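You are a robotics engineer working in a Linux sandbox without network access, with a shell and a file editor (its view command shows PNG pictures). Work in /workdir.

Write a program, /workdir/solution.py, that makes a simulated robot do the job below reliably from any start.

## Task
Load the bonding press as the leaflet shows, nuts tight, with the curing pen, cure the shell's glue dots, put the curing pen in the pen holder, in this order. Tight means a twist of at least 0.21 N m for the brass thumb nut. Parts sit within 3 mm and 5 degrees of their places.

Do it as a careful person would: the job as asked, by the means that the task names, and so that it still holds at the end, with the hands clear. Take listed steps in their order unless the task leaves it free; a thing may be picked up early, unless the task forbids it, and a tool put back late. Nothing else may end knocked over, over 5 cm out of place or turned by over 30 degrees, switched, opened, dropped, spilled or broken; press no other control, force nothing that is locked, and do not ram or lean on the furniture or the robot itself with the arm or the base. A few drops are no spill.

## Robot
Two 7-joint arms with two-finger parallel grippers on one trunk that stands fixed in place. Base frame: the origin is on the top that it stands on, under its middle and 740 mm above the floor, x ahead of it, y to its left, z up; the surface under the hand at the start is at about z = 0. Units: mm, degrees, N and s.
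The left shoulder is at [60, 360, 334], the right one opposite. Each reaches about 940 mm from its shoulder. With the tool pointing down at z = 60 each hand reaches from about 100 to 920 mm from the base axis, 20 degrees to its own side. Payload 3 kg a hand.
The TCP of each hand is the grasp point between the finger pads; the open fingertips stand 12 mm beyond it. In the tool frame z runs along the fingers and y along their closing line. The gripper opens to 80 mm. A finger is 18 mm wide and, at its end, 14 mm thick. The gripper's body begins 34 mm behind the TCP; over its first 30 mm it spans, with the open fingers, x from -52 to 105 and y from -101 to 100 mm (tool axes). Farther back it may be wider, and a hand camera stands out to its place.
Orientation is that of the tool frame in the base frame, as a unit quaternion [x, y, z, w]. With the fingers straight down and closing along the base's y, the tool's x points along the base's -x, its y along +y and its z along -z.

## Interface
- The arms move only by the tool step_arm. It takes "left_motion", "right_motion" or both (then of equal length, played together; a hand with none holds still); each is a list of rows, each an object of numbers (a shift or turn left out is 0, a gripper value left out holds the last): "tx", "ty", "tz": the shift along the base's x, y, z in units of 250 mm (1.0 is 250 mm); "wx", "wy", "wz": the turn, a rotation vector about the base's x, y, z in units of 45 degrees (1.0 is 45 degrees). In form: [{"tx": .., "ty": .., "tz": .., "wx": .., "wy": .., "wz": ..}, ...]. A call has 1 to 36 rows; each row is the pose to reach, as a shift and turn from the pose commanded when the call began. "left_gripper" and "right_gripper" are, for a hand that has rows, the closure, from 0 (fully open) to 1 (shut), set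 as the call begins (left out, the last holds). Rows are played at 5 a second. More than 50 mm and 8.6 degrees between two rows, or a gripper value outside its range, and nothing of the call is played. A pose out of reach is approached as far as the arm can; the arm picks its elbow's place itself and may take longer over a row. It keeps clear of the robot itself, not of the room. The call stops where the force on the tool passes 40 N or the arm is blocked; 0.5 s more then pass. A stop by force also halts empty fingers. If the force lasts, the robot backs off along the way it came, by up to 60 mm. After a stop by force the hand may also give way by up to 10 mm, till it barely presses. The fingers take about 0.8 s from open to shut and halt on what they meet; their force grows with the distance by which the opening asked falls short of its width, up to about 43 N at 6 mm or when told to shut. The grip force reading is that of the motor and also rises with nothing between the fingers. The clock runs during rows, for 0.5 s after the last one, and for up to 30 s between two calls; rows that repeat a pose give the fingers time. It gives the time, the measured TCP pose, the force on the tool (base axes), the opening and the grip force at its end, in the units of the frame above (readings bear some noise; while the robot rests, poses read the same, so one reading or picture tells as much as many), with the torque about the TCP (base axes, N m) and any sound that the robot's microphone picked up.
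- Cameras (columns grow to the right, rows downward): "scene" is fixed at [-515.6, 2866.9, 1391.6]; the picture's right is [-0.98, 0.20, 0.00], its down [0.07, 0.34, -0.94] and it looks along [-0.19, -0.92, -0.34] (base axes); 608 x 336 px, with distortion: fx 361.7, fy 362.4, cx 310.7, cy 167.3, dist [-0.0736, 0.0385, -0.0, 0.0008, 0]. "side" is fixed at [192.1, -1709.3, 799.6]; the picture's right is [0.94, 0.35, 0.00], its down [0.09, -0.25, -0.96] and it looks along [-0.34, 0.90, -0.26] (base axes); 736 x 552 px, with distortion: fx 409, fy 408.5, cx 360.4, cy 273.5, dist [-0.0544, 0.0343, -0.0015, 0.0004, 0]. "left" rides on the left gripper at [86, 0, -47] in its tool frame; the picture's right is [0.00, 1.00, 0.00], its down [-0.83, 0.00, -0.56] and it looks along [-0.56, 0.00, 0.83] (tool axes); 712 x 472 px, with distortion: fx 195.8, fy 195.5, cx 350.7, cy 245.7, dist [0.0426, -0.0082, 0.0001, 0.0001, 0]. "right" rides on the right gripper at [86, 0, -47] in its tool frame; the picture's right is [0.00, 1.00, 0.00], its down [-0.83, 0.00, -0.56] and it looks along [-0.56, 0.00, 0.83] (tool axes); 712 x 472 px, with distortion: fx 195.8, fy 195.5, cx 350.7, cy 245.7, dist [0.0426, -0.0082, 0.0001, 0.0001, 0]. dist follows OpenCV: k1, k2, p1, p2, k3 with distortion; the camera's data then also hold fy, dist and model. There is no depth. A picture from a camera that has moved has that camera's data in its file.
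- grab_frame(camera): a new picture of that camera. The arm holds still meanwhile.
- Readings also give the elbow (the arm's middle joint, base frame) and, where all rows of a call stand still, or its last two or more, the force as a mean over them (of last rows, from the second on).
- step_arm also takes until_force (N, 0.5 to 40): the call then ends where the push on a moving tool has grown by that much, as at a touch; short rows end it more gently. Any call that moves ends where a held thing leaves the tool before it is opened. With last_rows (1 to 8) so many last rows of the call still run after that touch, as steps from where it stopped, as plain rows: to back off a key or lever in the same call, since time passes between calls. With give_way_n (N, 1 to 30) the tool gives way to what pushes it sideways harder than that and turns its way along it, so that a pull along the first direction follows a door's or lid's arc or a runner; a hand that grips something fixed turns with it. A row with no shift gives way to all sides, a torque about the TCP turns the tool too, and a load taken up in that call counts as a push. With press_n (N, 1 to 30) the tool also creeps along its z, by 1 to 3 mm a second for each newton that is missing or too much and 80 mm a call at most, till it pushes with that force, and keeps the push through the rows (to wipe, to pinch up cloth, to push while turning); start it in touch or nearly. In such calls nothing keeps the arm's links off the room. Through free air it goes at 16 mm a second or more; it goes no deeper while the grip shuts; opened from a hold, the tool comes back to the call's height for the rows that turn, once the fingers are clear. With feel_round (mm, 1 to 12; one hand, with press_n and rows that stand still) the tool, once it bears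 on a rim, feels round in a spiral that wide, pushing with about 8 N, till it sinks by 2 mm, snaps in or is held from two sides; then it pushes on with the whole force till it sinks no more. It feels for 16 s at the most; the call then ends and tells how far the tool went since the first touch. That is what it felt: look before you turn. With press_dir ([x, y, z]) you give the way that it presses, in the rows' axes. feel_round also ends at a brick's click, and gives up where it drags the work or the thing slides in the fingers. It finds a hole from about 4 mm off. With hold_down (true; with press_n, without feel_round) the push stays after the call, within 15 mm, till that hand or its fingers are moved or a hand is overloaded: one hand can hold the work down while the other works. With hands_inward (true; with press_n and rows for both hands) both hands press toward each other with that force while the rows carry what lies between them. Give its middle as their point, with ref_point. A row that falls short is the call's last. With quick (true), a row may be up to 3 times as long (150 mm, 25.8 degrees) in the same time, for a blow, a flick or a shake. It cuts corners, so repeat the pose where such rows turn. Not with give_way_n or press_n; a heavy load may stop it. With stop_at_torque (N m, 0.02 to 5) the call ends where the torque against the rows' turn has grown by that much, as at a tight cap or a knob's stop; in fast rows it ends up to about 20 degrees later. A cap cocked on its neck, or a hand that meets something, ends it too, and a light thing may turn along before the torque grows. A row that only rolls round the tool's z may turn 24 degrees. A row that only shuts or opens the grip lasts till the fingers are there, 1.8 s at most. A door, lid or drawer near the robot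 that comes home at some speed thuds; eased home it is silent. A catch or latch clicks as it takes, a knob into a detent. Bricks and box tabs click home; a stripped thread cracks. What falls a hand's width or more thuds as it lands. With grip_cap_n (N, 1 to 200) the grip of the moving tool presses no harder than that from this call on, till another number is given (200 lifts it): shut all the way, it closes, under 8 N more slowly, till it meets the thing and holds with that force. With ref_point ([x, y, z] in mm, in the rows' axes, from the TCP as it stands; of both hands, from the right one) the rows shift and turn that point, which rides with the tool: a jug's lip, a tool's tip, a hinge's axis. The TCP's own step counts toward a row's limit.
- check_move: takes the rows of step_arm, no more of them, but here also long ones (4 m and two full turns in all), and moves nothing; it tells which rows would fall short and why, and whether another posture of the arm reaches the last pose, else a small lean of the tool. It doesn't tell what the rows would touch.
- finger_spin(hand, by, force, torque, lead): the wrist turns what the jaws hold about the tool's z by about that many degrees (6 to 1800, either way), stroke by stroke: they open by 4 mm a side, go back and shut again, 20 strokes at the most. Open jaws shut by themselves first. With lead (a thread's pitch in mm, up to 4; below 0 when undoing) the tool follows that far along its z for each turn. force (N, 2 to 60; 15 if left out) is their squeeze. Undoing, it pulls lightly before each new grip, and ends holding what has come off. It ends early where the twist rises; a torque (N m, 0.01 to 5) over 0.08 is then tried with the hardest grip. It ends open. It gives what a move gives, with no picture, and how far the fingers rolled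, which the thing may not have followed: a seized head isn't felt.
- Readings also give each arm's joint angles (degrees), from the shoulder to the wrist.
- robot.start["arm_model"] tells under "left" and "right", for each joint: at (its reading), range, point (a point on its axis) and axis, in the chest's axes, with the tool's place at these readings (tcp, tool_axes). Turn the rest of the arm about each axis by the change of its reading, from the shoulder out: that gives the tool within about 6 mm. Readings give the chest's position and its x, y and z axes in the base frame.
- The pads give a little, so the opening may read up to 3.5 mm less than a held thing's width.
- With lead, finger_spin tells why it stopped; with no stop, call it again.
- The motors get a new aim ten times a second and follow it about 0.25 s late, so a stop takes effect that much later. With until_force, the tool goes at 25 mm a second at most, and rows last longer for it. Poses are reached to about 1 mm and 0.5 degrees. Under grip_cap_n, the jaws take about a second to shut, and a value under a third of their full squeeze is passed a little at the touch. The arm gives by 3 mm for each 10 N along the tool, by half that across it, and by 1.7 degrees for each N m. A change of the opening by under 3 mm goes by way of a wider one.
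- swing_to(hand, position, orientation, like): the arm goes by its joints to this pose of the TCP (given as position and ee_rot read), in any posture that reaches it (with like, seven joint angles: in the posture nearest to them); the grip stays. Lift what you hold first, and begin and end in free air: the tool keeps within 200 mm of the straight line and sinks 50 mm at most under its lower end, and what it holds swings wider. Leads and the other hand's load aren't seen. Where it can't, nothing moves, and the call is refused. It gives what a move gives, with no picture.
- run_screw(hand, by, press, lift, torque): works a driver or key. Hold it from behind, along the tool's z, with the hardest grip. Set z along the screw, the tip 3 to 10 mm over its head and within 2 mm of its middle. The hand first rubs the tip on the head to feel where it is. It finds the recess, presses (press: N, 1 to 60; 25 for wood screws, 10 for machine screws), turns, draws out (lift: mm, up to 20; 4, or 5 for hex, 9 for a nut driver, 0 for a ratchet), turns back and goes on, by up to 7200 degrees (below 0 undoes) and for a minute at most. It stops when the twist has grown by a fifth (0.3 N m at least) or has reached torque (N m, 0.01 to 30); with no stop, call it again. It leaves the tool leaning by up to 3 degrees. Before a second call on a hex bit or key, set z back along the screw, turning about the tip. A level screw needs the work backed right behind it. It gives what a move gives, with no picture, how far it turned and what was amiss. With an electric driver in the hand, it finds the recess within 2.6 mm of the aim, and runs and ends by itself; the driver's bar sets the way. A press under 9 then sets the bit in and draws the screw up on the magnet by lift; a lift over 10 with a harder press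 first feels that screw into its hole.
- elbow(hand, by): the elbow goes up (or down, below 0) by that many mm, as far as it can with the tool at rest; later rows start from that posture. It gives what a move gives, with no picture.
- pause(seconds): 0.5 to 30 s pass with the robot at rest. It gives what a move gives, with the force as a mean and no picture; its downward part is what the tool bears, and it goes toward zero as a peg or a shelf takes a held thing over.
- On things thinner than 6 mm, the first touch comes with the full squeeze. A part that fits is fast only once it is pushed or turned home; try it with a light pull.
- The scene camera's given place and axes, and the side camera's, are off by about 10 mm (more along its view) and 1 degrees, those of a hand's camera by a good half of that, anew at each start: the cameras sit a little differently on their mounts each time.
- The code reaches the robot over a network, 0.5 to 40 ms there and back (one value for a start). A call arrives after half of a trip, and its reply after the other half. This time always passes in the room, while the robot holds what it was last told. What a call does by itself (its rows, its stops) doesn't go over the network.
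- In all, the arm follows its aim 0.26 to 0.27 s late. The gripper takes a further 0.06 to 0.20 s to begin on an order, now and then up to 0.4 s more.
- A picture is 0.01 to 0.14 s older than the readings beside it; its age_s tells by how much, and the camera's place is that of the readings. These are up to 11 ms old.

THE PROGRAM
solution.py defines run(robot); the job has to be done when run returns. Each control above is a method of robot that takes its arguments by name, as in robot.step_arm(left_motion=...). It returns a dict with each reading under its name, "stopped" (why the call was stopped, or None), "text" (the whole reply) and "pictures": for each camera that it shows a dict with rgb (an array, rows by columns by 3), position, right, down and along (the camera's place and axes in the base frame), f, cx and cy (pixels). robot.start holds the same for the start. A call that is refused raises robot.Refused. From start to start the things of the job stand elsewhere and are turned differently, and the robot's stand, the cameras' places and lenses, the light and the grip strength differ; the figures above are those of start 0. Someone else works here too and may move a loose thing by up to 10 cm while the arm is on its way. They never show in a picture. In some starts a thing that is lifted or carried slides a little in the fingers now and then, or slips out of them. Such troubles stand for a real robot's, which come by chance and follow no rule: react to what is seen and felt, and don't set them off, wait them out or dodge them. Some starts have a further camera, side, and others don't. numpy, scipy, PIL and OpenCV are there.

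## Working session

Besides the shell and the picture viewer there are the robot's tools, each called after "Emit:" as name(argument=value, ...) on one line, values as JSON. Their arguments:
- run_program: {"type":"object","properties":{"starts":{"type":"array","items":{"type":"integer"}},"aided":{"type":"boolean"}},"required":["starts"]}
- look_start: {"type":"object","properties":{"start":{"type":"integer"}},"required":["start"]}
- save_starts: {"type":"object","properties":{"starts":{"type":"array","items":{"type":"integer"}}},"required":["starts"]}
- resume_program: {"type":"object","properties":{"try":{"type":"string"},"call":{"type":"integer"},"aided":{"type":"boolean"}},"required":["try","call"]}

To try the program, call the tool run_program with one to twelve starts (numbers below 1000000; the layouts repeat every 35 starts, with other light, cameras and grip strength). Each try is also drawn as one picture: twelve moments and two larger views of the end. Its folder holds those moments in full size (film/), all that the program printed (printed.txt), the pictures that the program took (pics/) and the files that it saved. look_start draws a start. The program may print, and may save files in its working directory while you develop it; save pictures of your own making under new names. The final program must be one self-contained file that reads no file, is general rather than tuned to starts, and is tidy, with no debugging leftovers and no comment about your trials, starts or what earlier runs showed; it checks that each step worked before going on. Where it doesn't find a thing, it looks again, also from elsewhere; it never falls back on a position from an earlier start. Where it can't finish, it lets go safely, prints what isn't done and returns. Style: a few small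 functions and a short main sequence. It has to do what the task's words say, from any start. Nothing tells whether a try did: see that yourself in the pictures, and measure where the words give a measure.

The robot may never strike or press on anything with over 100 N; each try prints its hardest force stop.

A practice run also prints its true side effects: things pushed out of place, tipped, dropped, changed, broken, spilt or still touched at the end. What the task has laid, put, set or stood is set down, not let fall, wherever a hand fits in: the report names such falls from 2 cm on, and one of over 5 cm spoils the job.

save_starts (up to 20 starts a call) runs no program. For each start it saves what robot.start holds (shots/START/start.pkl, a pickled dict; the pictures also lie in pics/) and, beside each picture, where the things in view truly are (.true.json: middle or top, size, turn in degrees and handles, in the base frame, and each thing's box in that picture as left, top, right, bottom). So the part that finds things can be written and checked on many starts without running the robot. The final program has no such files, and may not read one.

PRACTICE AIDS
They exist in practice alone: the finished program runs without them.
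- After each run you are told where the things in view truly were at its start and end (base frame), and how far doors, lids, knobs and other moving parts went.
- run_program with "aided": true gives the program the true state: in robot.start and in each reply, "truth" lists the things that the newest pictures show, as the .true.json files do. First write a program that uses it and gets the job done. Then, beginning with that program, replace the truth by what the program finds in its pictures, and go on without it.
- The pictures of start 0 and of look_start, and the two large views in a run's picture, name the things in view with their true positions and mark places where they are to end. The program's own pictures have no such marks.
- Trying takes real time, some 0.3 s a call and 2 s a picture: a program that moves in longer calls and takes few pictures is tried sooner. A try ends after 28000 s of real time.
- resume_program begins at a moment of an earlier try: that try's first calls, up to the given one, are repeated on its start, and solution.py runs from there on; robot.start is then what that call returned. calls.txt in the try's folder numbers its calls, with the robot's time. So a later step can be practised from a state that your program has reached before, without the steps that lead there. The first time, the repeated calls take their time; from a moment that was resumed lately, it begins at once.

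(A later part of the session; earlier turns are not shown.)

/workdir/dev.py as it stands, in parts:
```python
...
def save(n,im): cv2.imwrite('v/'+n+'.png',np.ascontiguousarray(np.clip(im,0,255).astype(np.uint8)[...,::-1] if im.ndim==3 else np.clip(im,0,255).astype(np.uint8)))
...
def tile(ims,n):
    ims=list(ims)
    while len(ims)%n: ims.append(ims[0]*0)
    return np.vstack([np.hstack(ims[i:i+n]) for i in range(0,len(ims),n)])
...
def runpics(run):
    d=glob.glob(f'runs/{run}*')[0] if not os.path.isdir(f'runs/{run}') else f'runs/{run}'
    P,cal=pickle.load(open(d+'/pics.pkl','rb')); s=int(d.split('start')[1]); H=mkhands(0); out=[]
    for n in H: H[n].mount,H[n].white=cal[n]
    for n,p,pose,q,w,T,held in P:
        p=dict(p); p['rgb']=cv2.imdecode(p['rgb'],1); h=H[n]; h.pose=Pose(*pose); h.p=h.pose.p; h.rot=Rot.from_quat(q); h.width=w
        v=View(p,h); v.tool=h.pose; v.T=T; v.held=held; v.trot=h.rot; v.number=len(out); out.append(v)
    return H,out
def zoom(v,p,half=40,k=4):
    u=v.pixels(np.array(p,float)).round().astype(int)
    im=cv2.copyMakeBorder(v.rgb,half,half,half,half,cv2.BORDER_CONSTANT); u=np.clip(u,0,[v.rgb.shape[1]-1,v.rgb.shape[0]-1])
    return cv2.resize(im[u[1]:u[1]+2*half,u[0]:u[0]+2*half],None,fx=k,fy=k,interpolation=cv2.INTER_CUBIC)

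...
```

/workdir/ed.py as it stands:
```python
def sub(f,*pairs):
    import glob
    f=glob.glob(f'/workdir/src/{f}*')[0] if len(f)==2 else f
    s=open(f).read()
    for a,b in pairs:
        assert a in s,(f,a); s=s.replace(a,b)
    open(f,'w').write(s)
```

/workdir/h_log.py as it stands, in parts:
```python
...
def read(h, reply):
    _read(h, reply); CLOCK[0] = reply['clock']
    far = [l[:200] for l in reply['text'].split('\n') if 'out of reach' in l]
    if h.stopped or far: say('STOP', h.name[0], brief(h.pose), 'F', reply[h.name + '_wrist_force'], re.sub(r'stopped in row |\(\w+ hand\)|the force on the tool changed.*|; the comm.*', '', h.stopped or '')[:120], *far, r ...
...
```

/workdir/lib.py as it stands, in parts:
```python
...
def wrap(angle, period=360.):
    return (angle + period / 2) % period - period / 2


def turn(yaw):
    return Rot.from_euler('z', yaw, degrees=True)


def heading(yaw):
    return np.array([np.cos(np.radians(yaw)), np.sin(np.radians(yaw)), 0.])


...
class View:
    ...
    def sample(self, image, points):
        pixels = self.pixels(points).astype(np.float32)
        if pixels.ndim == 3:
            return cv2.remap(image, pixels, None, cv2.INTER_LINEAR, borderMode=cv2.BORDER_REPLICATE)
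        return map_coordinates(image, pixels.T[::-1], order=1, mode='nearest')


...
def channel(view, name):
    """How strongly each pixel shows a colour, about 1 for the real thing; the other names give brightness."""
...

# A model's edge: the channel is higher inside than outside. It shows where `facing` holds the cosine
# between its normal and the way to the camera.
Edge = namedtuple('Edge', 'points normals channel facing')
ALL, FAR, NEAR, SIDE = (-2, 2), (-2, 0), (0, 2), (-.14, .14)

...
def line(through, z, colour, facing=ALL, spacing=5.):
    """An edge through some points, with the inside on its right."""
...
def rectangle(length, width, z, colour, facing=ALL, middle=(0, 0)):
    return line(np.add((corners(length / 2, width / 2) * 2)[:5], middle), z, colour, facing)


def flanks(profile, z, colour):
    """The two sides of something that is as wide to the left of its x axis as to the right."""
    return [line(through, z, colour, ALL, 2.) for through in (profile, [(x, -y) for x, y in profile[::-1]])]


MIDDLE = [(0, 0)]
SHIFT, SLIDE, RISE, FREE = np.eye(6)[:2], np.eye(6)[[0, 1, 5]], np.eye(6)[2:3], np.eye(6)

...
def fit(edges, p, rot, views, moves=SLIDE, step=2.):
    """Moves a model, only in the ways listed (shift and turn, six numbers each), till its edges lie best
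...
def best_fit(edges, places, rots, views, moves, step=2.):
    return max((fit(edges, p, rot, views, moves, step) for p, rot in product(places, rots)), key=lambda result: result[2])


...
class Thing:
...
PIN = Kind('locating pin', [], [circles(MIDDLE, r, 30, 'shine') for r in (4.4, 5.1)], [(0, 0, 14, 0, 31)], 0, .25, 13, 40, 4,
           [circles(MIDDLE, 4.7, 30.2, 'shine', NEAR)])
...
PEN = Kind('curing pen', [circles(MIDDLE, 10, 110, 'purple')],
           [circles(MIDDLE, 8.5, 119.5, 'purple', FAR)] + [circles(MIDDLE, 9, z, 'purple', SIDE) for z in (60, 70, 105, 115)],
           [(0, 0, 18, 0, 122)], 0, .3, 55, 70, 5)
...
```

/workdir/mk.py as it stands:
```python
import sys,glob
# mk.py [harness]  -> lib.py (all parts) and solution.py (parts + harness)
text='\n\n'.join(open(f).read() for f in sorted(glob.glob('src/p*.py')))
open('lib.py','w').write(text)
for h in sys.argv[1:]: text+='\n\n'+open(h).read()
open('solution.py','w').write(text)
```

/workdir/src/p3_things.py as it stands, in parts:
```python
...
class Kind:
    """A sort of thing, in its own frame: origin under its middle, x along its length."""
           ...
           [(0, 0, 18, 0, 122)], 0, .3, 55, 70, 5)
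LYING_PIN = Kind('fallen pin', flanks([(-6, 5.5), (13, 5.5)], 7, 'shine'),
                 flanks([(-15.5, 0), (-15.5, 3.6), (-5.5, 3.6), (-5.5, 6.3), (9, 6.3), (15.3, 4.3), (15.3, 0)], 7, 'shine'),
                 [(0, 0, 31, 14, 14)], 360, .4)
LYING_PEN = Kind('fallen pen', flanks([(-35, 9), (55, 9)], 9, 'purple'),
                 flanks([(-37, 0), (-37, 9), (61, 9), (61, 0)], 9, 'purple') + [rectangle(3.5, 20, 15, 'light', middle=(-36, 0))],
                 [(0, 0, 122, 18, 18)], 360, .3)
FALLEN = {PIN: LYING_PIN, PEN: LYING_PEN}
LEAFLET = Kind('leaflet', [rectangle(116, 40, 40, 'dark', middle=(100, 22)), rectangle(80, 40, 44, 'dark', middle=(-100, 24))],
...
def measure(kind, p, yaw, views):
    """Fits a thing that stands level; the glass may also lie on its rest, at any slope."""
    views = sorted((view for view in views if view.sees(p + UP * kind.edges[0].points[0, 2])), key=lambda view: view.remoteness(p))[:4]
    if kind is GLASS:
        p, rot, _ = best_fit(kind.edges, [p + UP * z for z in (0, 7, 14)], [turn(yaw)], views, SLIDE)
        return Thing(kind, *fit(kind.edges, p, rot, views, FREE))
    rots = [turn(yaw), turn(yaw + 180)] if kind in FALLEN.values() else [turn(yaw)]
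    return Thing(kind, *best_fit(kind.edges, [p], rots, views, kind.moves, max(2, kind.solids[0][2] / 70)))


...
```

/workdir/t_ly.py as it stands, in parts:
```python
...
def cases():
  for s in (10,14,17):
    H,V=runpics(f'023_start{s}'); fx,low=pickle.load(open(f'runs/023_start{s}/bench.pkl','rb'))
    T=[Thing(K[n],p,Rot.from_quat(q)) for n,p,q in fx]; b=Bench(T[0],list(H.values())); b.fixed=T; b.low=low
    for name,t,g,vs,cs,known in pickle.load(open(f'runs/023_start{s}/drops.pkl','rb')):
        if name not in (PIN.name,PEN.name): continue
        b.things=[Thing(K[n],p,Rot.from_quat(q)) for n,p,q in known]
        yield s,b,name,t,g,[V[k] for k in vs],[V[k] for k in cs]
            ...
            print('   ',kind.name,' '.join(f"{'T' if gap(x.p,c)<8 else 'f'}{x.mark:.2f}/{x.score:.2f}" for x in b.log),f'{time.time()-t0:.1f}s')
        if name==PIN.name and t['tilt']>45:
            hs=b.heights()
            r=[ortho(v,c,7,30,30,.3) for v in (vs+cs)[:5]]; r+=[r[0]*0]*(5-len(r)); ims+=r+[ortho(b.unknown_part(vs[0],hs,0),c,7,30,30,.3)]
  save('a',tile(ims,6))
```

View /workdir/v/a.png

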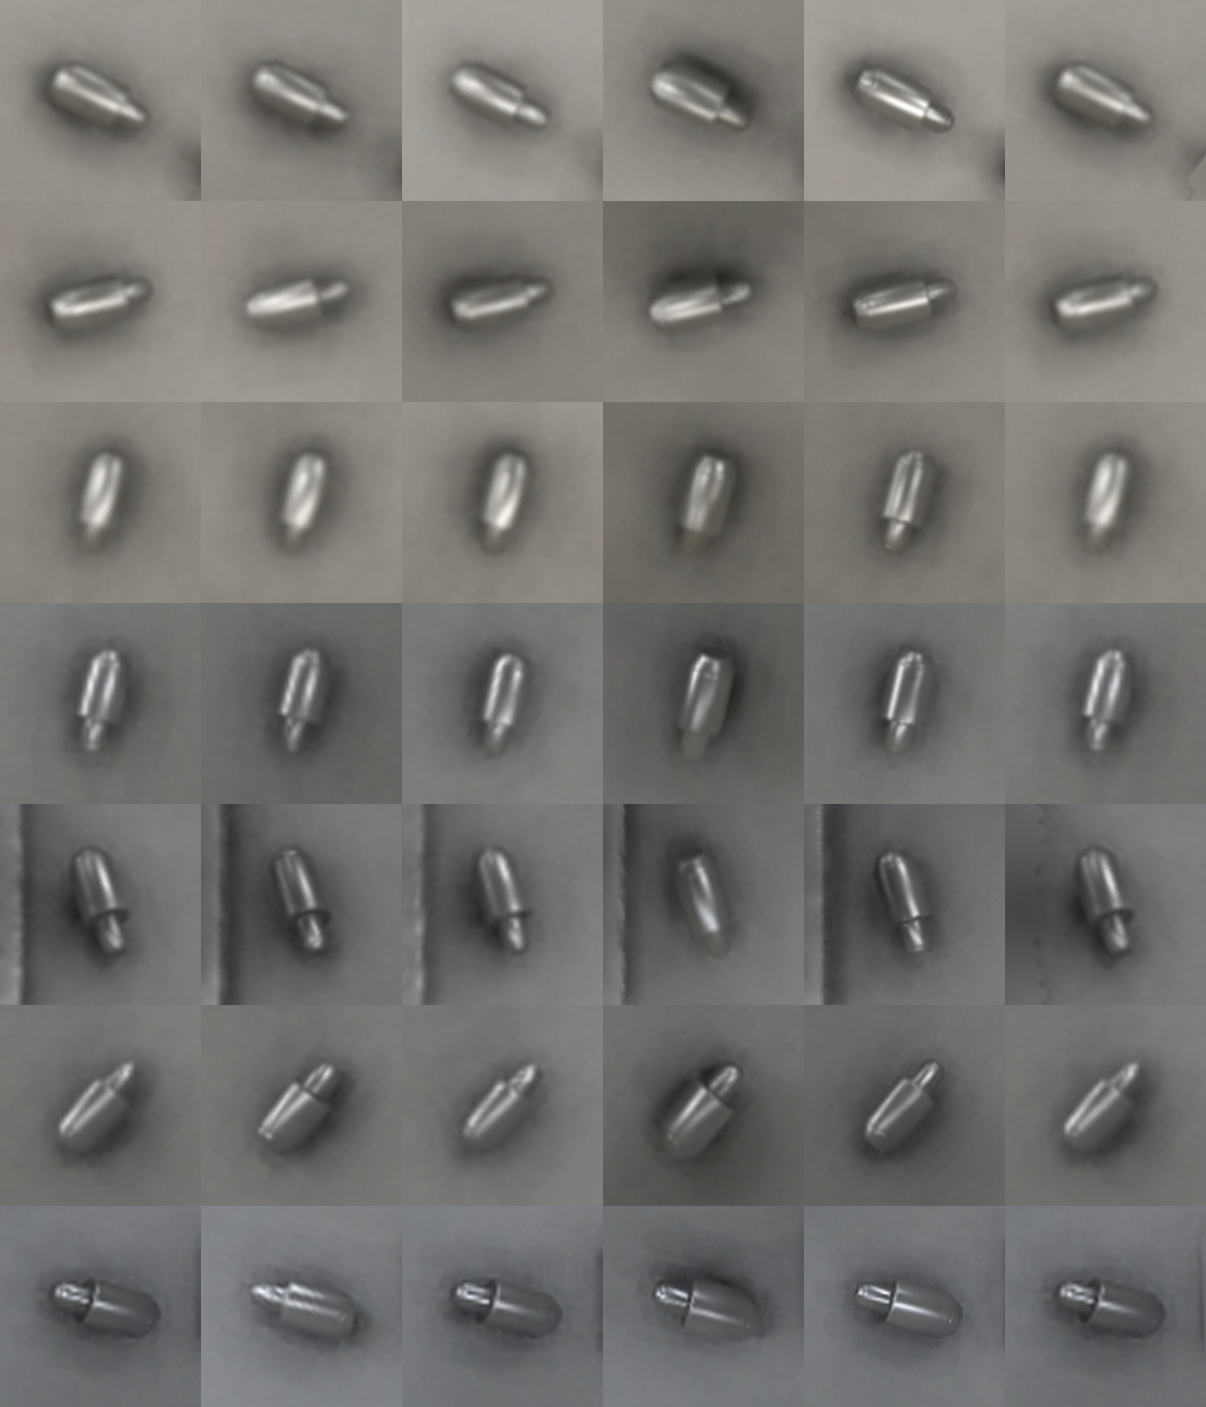

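```bash
cd /workdir && cat > t_ly2.py <<'E'
from t_ly import *
YAW=[-117,-76,165,167,-162,-39,74]
C=[(b,np.array(t['centre'])*[1,1,0],vs,cs) for s,b,name,t,g,vs,cs in cases() if name==PIN.name and t['tilt']>45]
def con(view, edges, places, turns, reach):
    steps = []
    for edge in edges:
        if edge.channel=='rim':
            probes = np.concatenate([edge.points +k*reach * edge.normals for k in (-1,1,3)])
            values = view.sample(channel(view, 'shine'), places[:, None] + probes @ turns.transpose(0, 2, 1))
            a,b,c = np.split(values, 3, axis=1)
            steps.append(MODE(a,b,c))
        else:
            probes = np.concatenate([edge.points - reach * edge.normals, edge.points + reach * edge.normals])
            values = view.sample(channel(view, edge.channel), places[:, None] + probes @ turns.transpose(0, 2, 1))
            inside, outside = np.split(values, 2, axis=1)
            steps.append(np.tanh(inside - outside))
    return np.concatenate(steps, 1).mean(1)
lib.contrast=con
P1=[(-15.5, 0), (-15.5, 3.6), (-5.5, 3.6), (-5.5, 6.3), (9, 6.3), (15.3, 4.3), (15.3, 0)]
P2=[(-15.5, 0), (-15.5, 3.), (-13,3.9),(-5.5, 3.9), (-5.5, 6.9), (8, 6.9), (15.3, 4.5), (15.3, 0)]
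def test(name,edges,step=1.):
    out=[]
    for (b,c,vs,cs),y in zip(C,YAW):
        row=[]
        for vv in (cs[1:],cs+vs):
            r=[best_fit(edges,[c+d*heading(y) for d in (-2,2)],[turn(y+a)],vv,SLIDE,step) for a in (0,180)]
            row+=[r[0][2],r[0][2]-r[1][2],(r[0][0]-c)@heading(y),(r[0][0]-c)@heading(y+90),wrap(Thing(PIN,*r[0]).yaw-y)]
        out.append(row)
    o=np.array(out); print(name)
    for k in (0,5): print('  score',o[:,k],'margin',o[:,k+1],'along',o[:,k+2].round(1),'side',abs(o[:,k+3]).max().round(1),'yaw',abs(o[:,k+4]).max().round())
if __name__=='__main__':
  test('signed',flanks(P1,7,'shine'))
  for nm,m in dict(abs=lambda a,b,c:np.tanh(abs(a-b)),kink=lambda a,b,c:np.tanh(abs(a-b))-np.tanh(abs(b-c)),kink2=lambda a,b,c:np.tanh(abs(a-2*b+c)),rel=lambda a,b,c:np.tanh(a-2*b+c)).items():
    MODE=m
    test(nm,flanks(P2,7,'rim'))
E
python t_ly2.py
```

```text
signed
  score [0.35 0.41 0.49 0.49 0.44 0.65 0.48] margin [-0.05  0.06  0.1   0.04  0.    0.23  0.23] along [-0.5 -0.2 -0.3 -0.5  0.5 -0.4  1. ] side 1.8 yaw 6.0
  score [0.32 0.34 0.48 0.61 0.43 0.58 0.37] margin [ 0.02 -0.    0.08  0.18  0.08  0.16  0.16] along [ 0.2 -0.2 -1.1 -0.1  0.4  0.1  1. ] side 0.7 yaw 6.0
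abs
  score [0.59 0.55 0.57 0.65 0.62 0.68 0.56] margin [ 0.02  0.    0.05 -0.01  0.    0.1   0.09] along [-0.6 -0.7  0.4  0.9  0.1 -0.3  1.7] side 3.6 yaw 11.0
  score [0.61 0.6  0.59 0.61 0.66 0.65 0.58] margin [ 0.01 -0.02 -0.03 -0.02  0.02  0.02  0.05] along [-0.2  0.3 -0.7 -0.1  0.1 -0.4  1.6] side 3.1 yaw 10.0
kink
  score [0.31 0.17 0.25 0.29 0.33 0.4  0.23] margin [ 0.03 -0.09 -0.   -0.01  0.03  0.15 -0.03] along [-0.6  0.1 -0.  -0.2  0.3 -0.6  1.6] side 1.5 yaw 7.0
  score [0.21 0.19 0.24 0.26 0.22 0.29 0.16] margin [ 0.01 -0.07  0.01  0.04  0.    0.05 -0.03] along [ 0.   0.3 -1.4 -0.   1.3 -0.7  2.4] side 1.8 yaw 7.0
kink2
  score [0.57 0.54 0.62 0.64 0.64 0.75 0.7 ] margin [0.03 0.01 0.08 0.02 0.08 0.17 0.25] along [0.5 0.2 1.  0.9 0.6 0.4 1.2] side 1.6 yaw 5.0
  score [0.6  0.56 0.6  0.7  0.67 0.73 0.69] margin [0.06 0.02 0.06 0.06 0.03 0.14 0.16] along [ 0.4  0.5 -0.8  0.8  0.6  0.2  1. ] side 0.8 yaw 6.0
rel
  score [0.46 0.43 0.51 0.54 0.46 0.63 0.63] margin [ 0.07  0.05  0.07 -0.02 -0.04  0.2   0.29] along [-0.7 -0.4 -0.1  0.3  0.3 -0.5  0.8] side 1.8 yaw 6.0
  score [0.45 0.46 0.49 0.64 0.55 0.59 0.54] margin [0.07 0.01 0.04 0.1  0.05 0.13 0.18] along [ 0.5  0.3 -0.3  0.2  0.6  0.7  0.8] side 0.9 yaw 6.0
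```

```bash
cd /workdir && cat > t_ly3.py <<'E'
from t_ly2 import *
import t_ly2
def arc(x,r,ch,n=13,span=80):
    a=np.radians(np.linspace(-span,span,n)); return Edge(np.stack([x+0*a,r*np.sin(a),7+r*np.cos(a)],1),np.tile([-1.,0,0],(n,1)),ch,ALL)
for nm,m in dict(abs=lambda a,b,c:np.tanh(abs(a-b)),kink2=lambda a,b,c:np.tanh(abs(a-2*b+c))).items():
    t_ly2.MODE=m
    test(nm+' signed+arc',flanks(P1,7,'shine')+[arc(-5.5,7,'rim',25)])
    test(nm+' rim+arc',flanks(P2,7,'rim')+[arc(-5.5,7,'rim',25)])
    test(nm+' both+arc',flanks(P1,7,'shine')+flanks(P2,7,'rim')+[arc(-5.5,7,'rim',50)])
E
python t_ly3.py
```

```text
abs signed+arc
  score [0.36 0.42 0.54 0.51 0.47 0.62 0.59] margin [0.01 0.05 0.16 0.11 0.12 0.23 0.38] along [-0.1 -0.1  0.2 -0.2  0.4 -0.3  0.7] side 1.9 yaw 6.0
  score [0.38 0.38 0.5  0.59 0.5  0.6  0.49] margin [0.12 0.05 0.09 0.2  0.17 0.23 0.28] along [ 0.5  0.2 -0.4 -0.1  0.3  0.   0.7] side 0.6 yaw 6.0
abs rim+arc
  score [0.53 0.52 0.62 0.62 0.57 0.65 0.61] margin [0.06 0.03 0.15 0.06 0.04 0.09 0.25] along [ 0.1 -0.8  0.4  0.6 -0.1 -0.3  0.7] side 3.8 yaw 10.0
  score [0.56 0.56 0.58 0.59 0.63 0.65 0.62] margin [0.03 0.02 0.07 0.01 0.1  0.1  0.18] along [ 0.7  0.4 -0.5  0.2  0.3  0.3  0.4] side 3.0 yaw 6.0
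abs both+arc
  score [0.42 0.45 0.55 0.51 0.49 0.63 0.59] margin [0.02 0.06 0.19 0.06 0.1  0.16 0.31] along [-0.1 -0.   0.3 -0.1  0.3 -0.3  0.7] side 2.4 yaw 6.0
  score [0.45 0.45 0.52 0.58 0.54 0.61 0.55] margin [0.09 0.03 0.09 0.1  0.11 0.16 0.25] along [ 0.5  0.5 -0.5  0.1  0.5 -0.   0.7] side 1.2 yaw 7.0
kink2 signed+arc
  score [0.36 0.45 0.54 0.51 0.5  0.65 0.6 ] margin [0.05 0.14 0.14 0.12 0.16 0.18 0.4 ] along [-0.2 -0.   0.1 -0.3  0.3 -0.4  0.7] side 1.9 yaw 5.0
  score [0.38 0.4  0.49 0.61 0.52 0.61 0.51] margin [0.06 0.11 0.06 0.14 0.2  0.25 0.32] along [ 0.3  0.1 -0.5  0.1  0.3 -0.   0.7] side 0.5 yaw 6.0
kink2 rim+arc
  score [0.51 0.54 0.61 0.59 0.62 0.7  0.72] margin [-0.    0.13  0.14  0.1   0.15  0.14  0.26] along [ 0.4  0.2  1.  -0.2  0.4 -0.4  0.7] side 1.4 yaw 4.0
  score [0.57 0.54 0.57 0.67 0.67 0.71 0.72] margin [0.08 0.04 0.09 0.11 0.16 0.19 0.23] along [ 0.4  0.5 -0.7  0.2  0.3 -0.   0.6] side 0.8 yaw 6.0
kink2 both+arc
  score [0.42 0.49 0.57 0.55 0.55 0.67 0.66] margin [0.08 0.12 0.15 0.11 0.14 0.17 0.41] along [-0.1  0.1  0.  -0.2  0.4 -0.4  0.7] side 2.0 yaw 5.0
  score [0.47 0.47 0.53 0.63 0.59 0.66 0.61] margin [0.09 0.13 0.08 0.13 0.17 0.22 0.33] along [ 0.4  0.2 -0.6  0.1  0.3 -0.1  0.6] side 0.6 yaw 6.0
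```

```bash
cd /workdir && python - <<'E'
from t_ly import *
for s,b,name,t,g,vs,cs in cases():
    if name==PEN.name and t['tilt']>45:
        print(t); c=np.array(t['centre'])*[1,1,0]; y=t['yaw']+90
        x,u=np.meshgrid(np.arange(-80,80,.15),np.arange(-20,20,.15))
        ims=[]
        for v in vs+cs:
            pts=c+turn(y).apply(np.stack([x,u,9+np.sqrt(np.maximum(81-u*u,0))*.7],-1).reshape(-1,3)).reshape(*x.shape,3)
            im=v.sample(v.rgb,pts)
            for k in range(-70,80,10): cv2.line(im,(int((k+80)/.15),0),(int((k+80)/.15),12+12*(k==0)),(255,0,0))
            ims.append(im)
        ims.append(np.dstack([v.sample(channel(v,'purple'),pts)*200]*3))
        save('a',tile(ims,1))
E
```

```text
{'name': 'curing pen', 'centre': [444.0, -65.0, 9.0], 'size': [18.0, 18.0, 122.0], 'yaw': -117.0, 'tilt': 90, 'foot_top_z': [-3.0, 21.0]}
```

View /workdir/v/a.png

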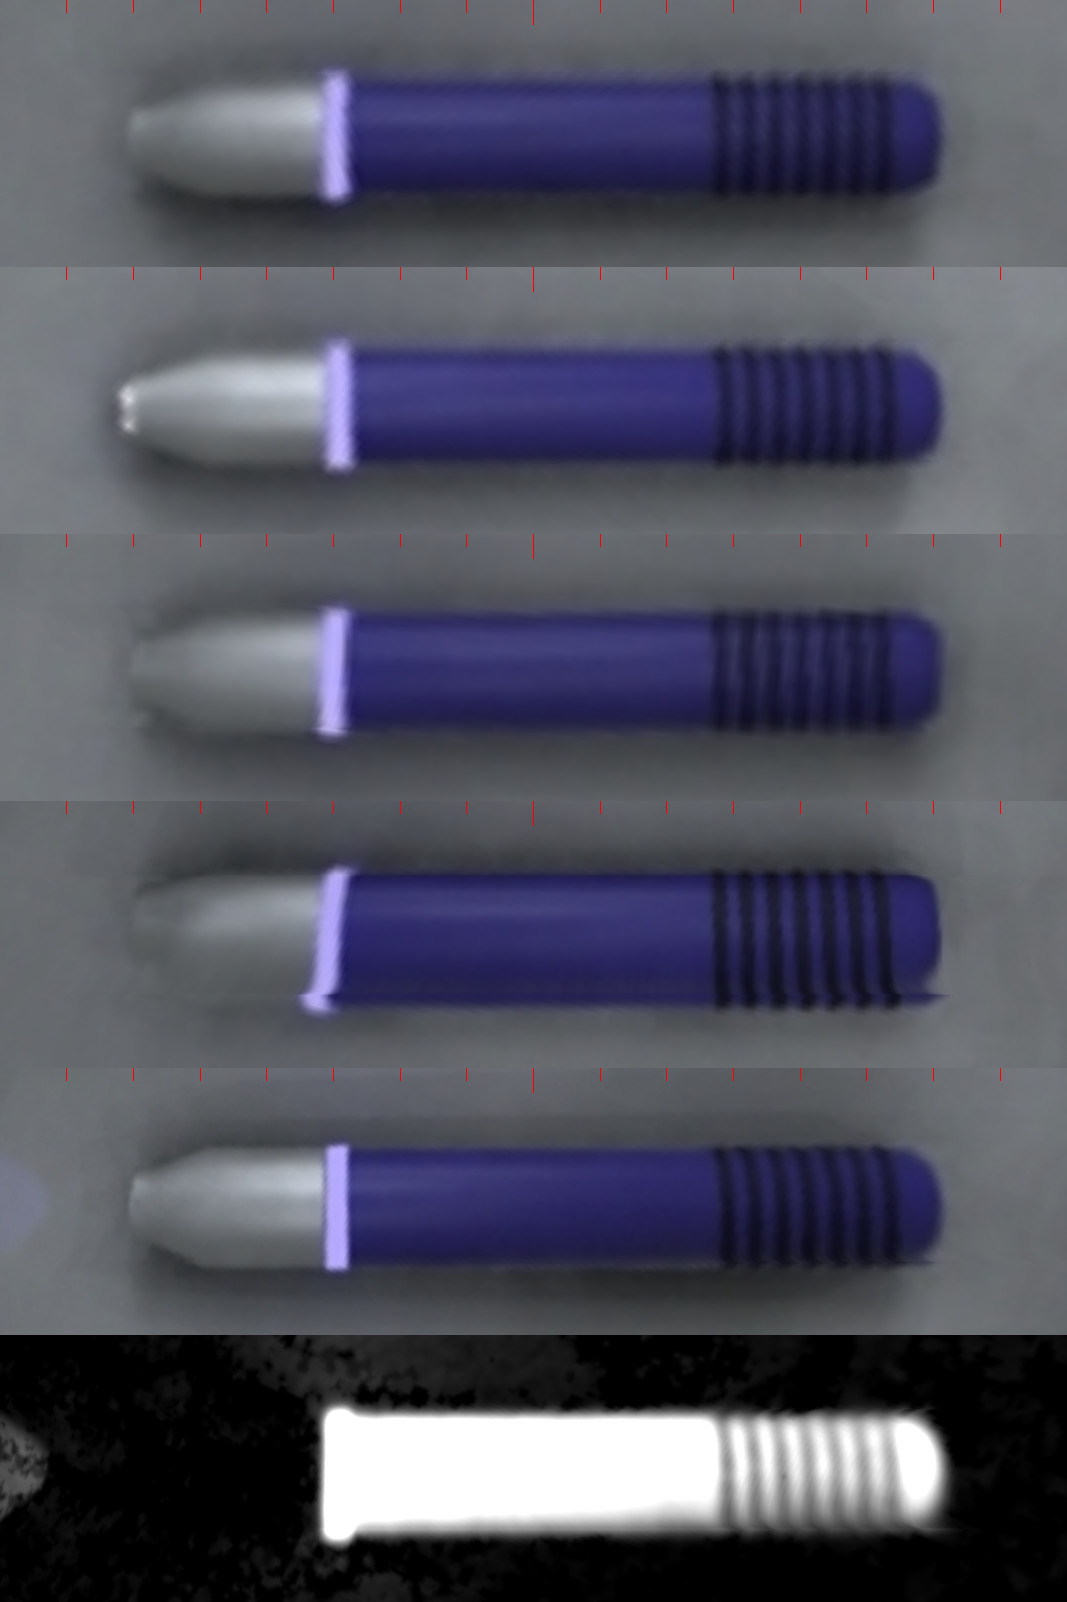

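```bash
cd /workdir && python - <<'E'
from ed import sub
sub('p2',("""# A model's edge: the channel is higher inside than outside. It shows where `facing` holds the cosine
# between its normal and the way to the camera.
Edge = namedtuple('Edge', 'points normals channel facing')
""","""# A model's edge: the channel is higher inside than outside, or just differs if it isn't `signed`. It shows
# where `facing` holds the cosine between its normal and the way to the camera.
Edge = namedtuple('Edge', 'points normals channel facing signed', defaults=[True])
"""),
("steps.append(np.tanh(inside - outside))","steps.append(np.tanh(inside - outside if edge.signed else abs(inside - outside)))"),
("""MIDDLE = [(0, 0)]
""","""def band(x, radius, colour, signed=True):
    \"\"\"An edge over the back of a cylinder that lies along x, with the inside toward -x.\"\"\"
    points = [(x, radius * np.sin(a), radius * (1 + np.cos(a))) for a in np.linspace(-1.4, 1.4, 25)]
    return Edge(np.array(points), np.tile(heading(0), (25, 1)), colour, ALL, signed)


MIDDLE = [(0, 0)]
"""))
s=open('src/p3_things.py').read()
a=s.index("LYING_PIN = "); b=s.index("FALLEN = ")
s=s[:a]+'''LYING_PIN = Kind('fallen pin', flanks([(-6, 5.5), (13, 5.5)], 7, 'shine'),
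                 flanks([(-15.5, 0), (-15.5, 3.6), (-5.5, 3.6), (-5.5, 6.3), (9, 6.3), (15.3, 4.3), (15.3, 0)], 7, 'shine')
                 + [band(-5.5, 7, 'shine', signed=False)], [(0, 0, 31, 14, 14)], 360, .33)
LYING_PEN = Kind('fallen pen', [rectangle(92, 18, 9, 'purple', middle=(15, 0)), rectangle(6, 18, 15, 'light', middle=(-29, 0))],
                 flanks([(-31, 0), (-31, 9), (57, 9), (61, 5), (61, 0)], 9, 'purple') + [band(-27.5, 9, 'light')],
                 [(0, 0, 122, 18, 18)], 360, .4)
'''+s[b:]
open('src/p3_things.py','w').write(s)
sub('p3',("""    rots = [turn(yaw), turn(yaw + 180)] if kind in FALLEN.values() else [turn(yaw)]
    return Thing(kind, *best_fit(kind.edges, [p], rots, views, kind.moves, max(2, kind.solids[0][2] / 70)))
""","""    if kind is LYING_PIN:
        places = [p + shift * heading(yaw) for shift in (-5, 0, 5)]
        return Thing(kind, *best_fit(kind.edges, places, [turn(yaw), turn(yaw + 180)], views, SLIDE, 1.))
    return Thing(kind, *fit(kind.edges, p, turn(yaw), views, kind.moves, max(2, kind.solids[0][2] / 70)))
"""))
sub('t_ly.py',("        if name==PIN.name and t['tilt']>45:\n","""        if t['tilt']>45:
            x=b.log[0]; m=measure(x.kind,x.p,x.yaw,cs+vs); print('      ',x.p-c,round(x.yaw),'close',m.p-c,round(m.yaw),m.score)
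        if 0:
"""),("  save('a',tile(ims,6))\n",""))
E
python mk.py h_log.py; python t_ly.py; python - <<'E'
import sys; sys.path.insert(0,'/workdir')
from dev import *
H,V=runpics('026')
c=np.array([274.6,-49.8,72])
save('a',tile([zoom(V[k],c,110,3) for k in (37,38,39)],3)); print([V[k].tool for k in (37,38,39)])
E
```

```text
10 locating pin [ 294. -135.    7.] tilt 90 yaw 153.0
    locating pin T0.72/0.40 f0.14/0.09 f0.14/0.09 0.4s
    fallen pin T1.13/0.43 f0.47/0.18 f0.53/0.00 1.7s
       [ 0.08 -0.42 -7.  ] -117 close [-0.61 -0.1  -7.  ] -111 0.34439313
10 locating pin [467. -34.  16.] tilt 0 yaw 178.0
    locating pin T0.89/0.98 f0.16/0.11 f0.14/0.07 0.4s
    fallen pin f0.48/0.09 f0.64/0.00 f0.55/0.00 1.2s
10 locating pin [418.  65.   7.] tilt 90 yaw -166.0
    locating pin f0.85/0.32 f0.45/0.21 f0.09/0.06 0.3s
    fallen pin T1.43/0.39 f0.85/0.00 f0.71/0.00 1.2s
       [ 0.46 -0.14 -7.  ] -81 close [ 0.59 -0.14 -7.  ] -82 0.39125445
10 locating pin [ 484. -185.    7.] tilt 90 yaw 75.0
    locating pin T0.66/0.48 f0.63/0.40 f0.16/0.10 0.4s
    fallen pin T2.34/0.50 f0.76/0.00 f0.57/0.00 1.2s
       [ 0.35 -0.18 -7.  ] 167 close [ 0.47  0.07 -7.  ] 165 0.49631318
10 curing pen [366. 118.  61.] tilt 0 yaw -46.0
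    curing pen T0.74/0.72 0.2s
    fallen pen f0.26/0.15 f0.15/0.08 f0.15/0.06 1.2s
14 locating pin [ 428. -174.    7.] tilt 90 yaw -103.0
    locating pin T0.25/0.40 f0.18/0.12 f0.15/0.07 0.4s
    fallen pin T2.44/0.65 f0.75/0.00 1.8s
       [-0.24 -0.4  -7.  ] 169 close [ 0.03 -0.01 -7.  ] 168 0.6109347
14 locating pin [302.  74.   7.] tilt 90 yaw -72.0
    locating pin T0.62/0.28 f0.12/0.10 f0.12/0.09 0.4s
    fallen pin T1.10/0.60 f0.45/0.00 f0.44/0.00 1.2s
       [-0.57  0.11 -7.  ] -163 close [-0.47  0.14 -7.  ] -165 0.501544
14 locating pin [460.  79.  16.] tilt 0 yaw 25.0
    locating pin T0.89/0.99 f0.20/0.11 f0.12/0.06 0.4s
    fallen pin f0.55/0.31 f0.75/0.00 f0.58/0.00 0.9s
14 locating pin [516. 271.   7.] tilt 90 yaw -129.0
    locating pin T0.70/0.42 f0.12/0.09 f0.07/0.04 0.4s
    fallen pin T1.74/0.62 f0.43/0.00 1.8s
       [ 0.03 -0.13 -7.  ] -40 close [ 0.09 -0.02 -7.  ] -40 0.5770957
14 curing pen [476. -96.  61.] tilt 0 yaw -33.0
    curing pen T0.82/0.75 0.2s
    fallen pen f0.15/0.14 f0.15/0.12 f0.15/0.10 1.0s
17 locating pin [459. 145.   7.] tilt 90 yaw 164.0
    locating pin f0.89/0.40 f0.12/0.09 f0.07/0.05 0.4s
    fallen pin T0.57/0.46 f0.70/0.00 f0.63/0.00 1.3s
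       [ 0.    0.55 -7.  ] 75 close [ 0.03  0.76 -7.  ] 75 0.5085491
17 curing pen [444. -65.   9.] tilt 90 yaw -117.0
    curing pen f0.36/0.14 f0.23/0.13 f0.07/0.02 0.2s
    fallen pen T0.73/0.64 f0.36/0.25 0.7s
       [ 0.    0.43 -9.  ] -27 close [-0.12  0.68 -9.  ] -27 0.5660508
[Pose(p=array([373.1, 308. , 117.1]), yaw=np.float64(-89.99982806004783), lean=np.float64(0.08104178740007006)), Pose(p=array([272.2, -50.4, 118.7]), yaw=np.float64(-89.51358480300338), lean=np.float64(0.08207195548014674)), Pose(p=array([273.5, -50.6, 148. ]), yaw=np.float64(-89.91815744520186), lean=np.float64(-0.24324507909391044))]
```

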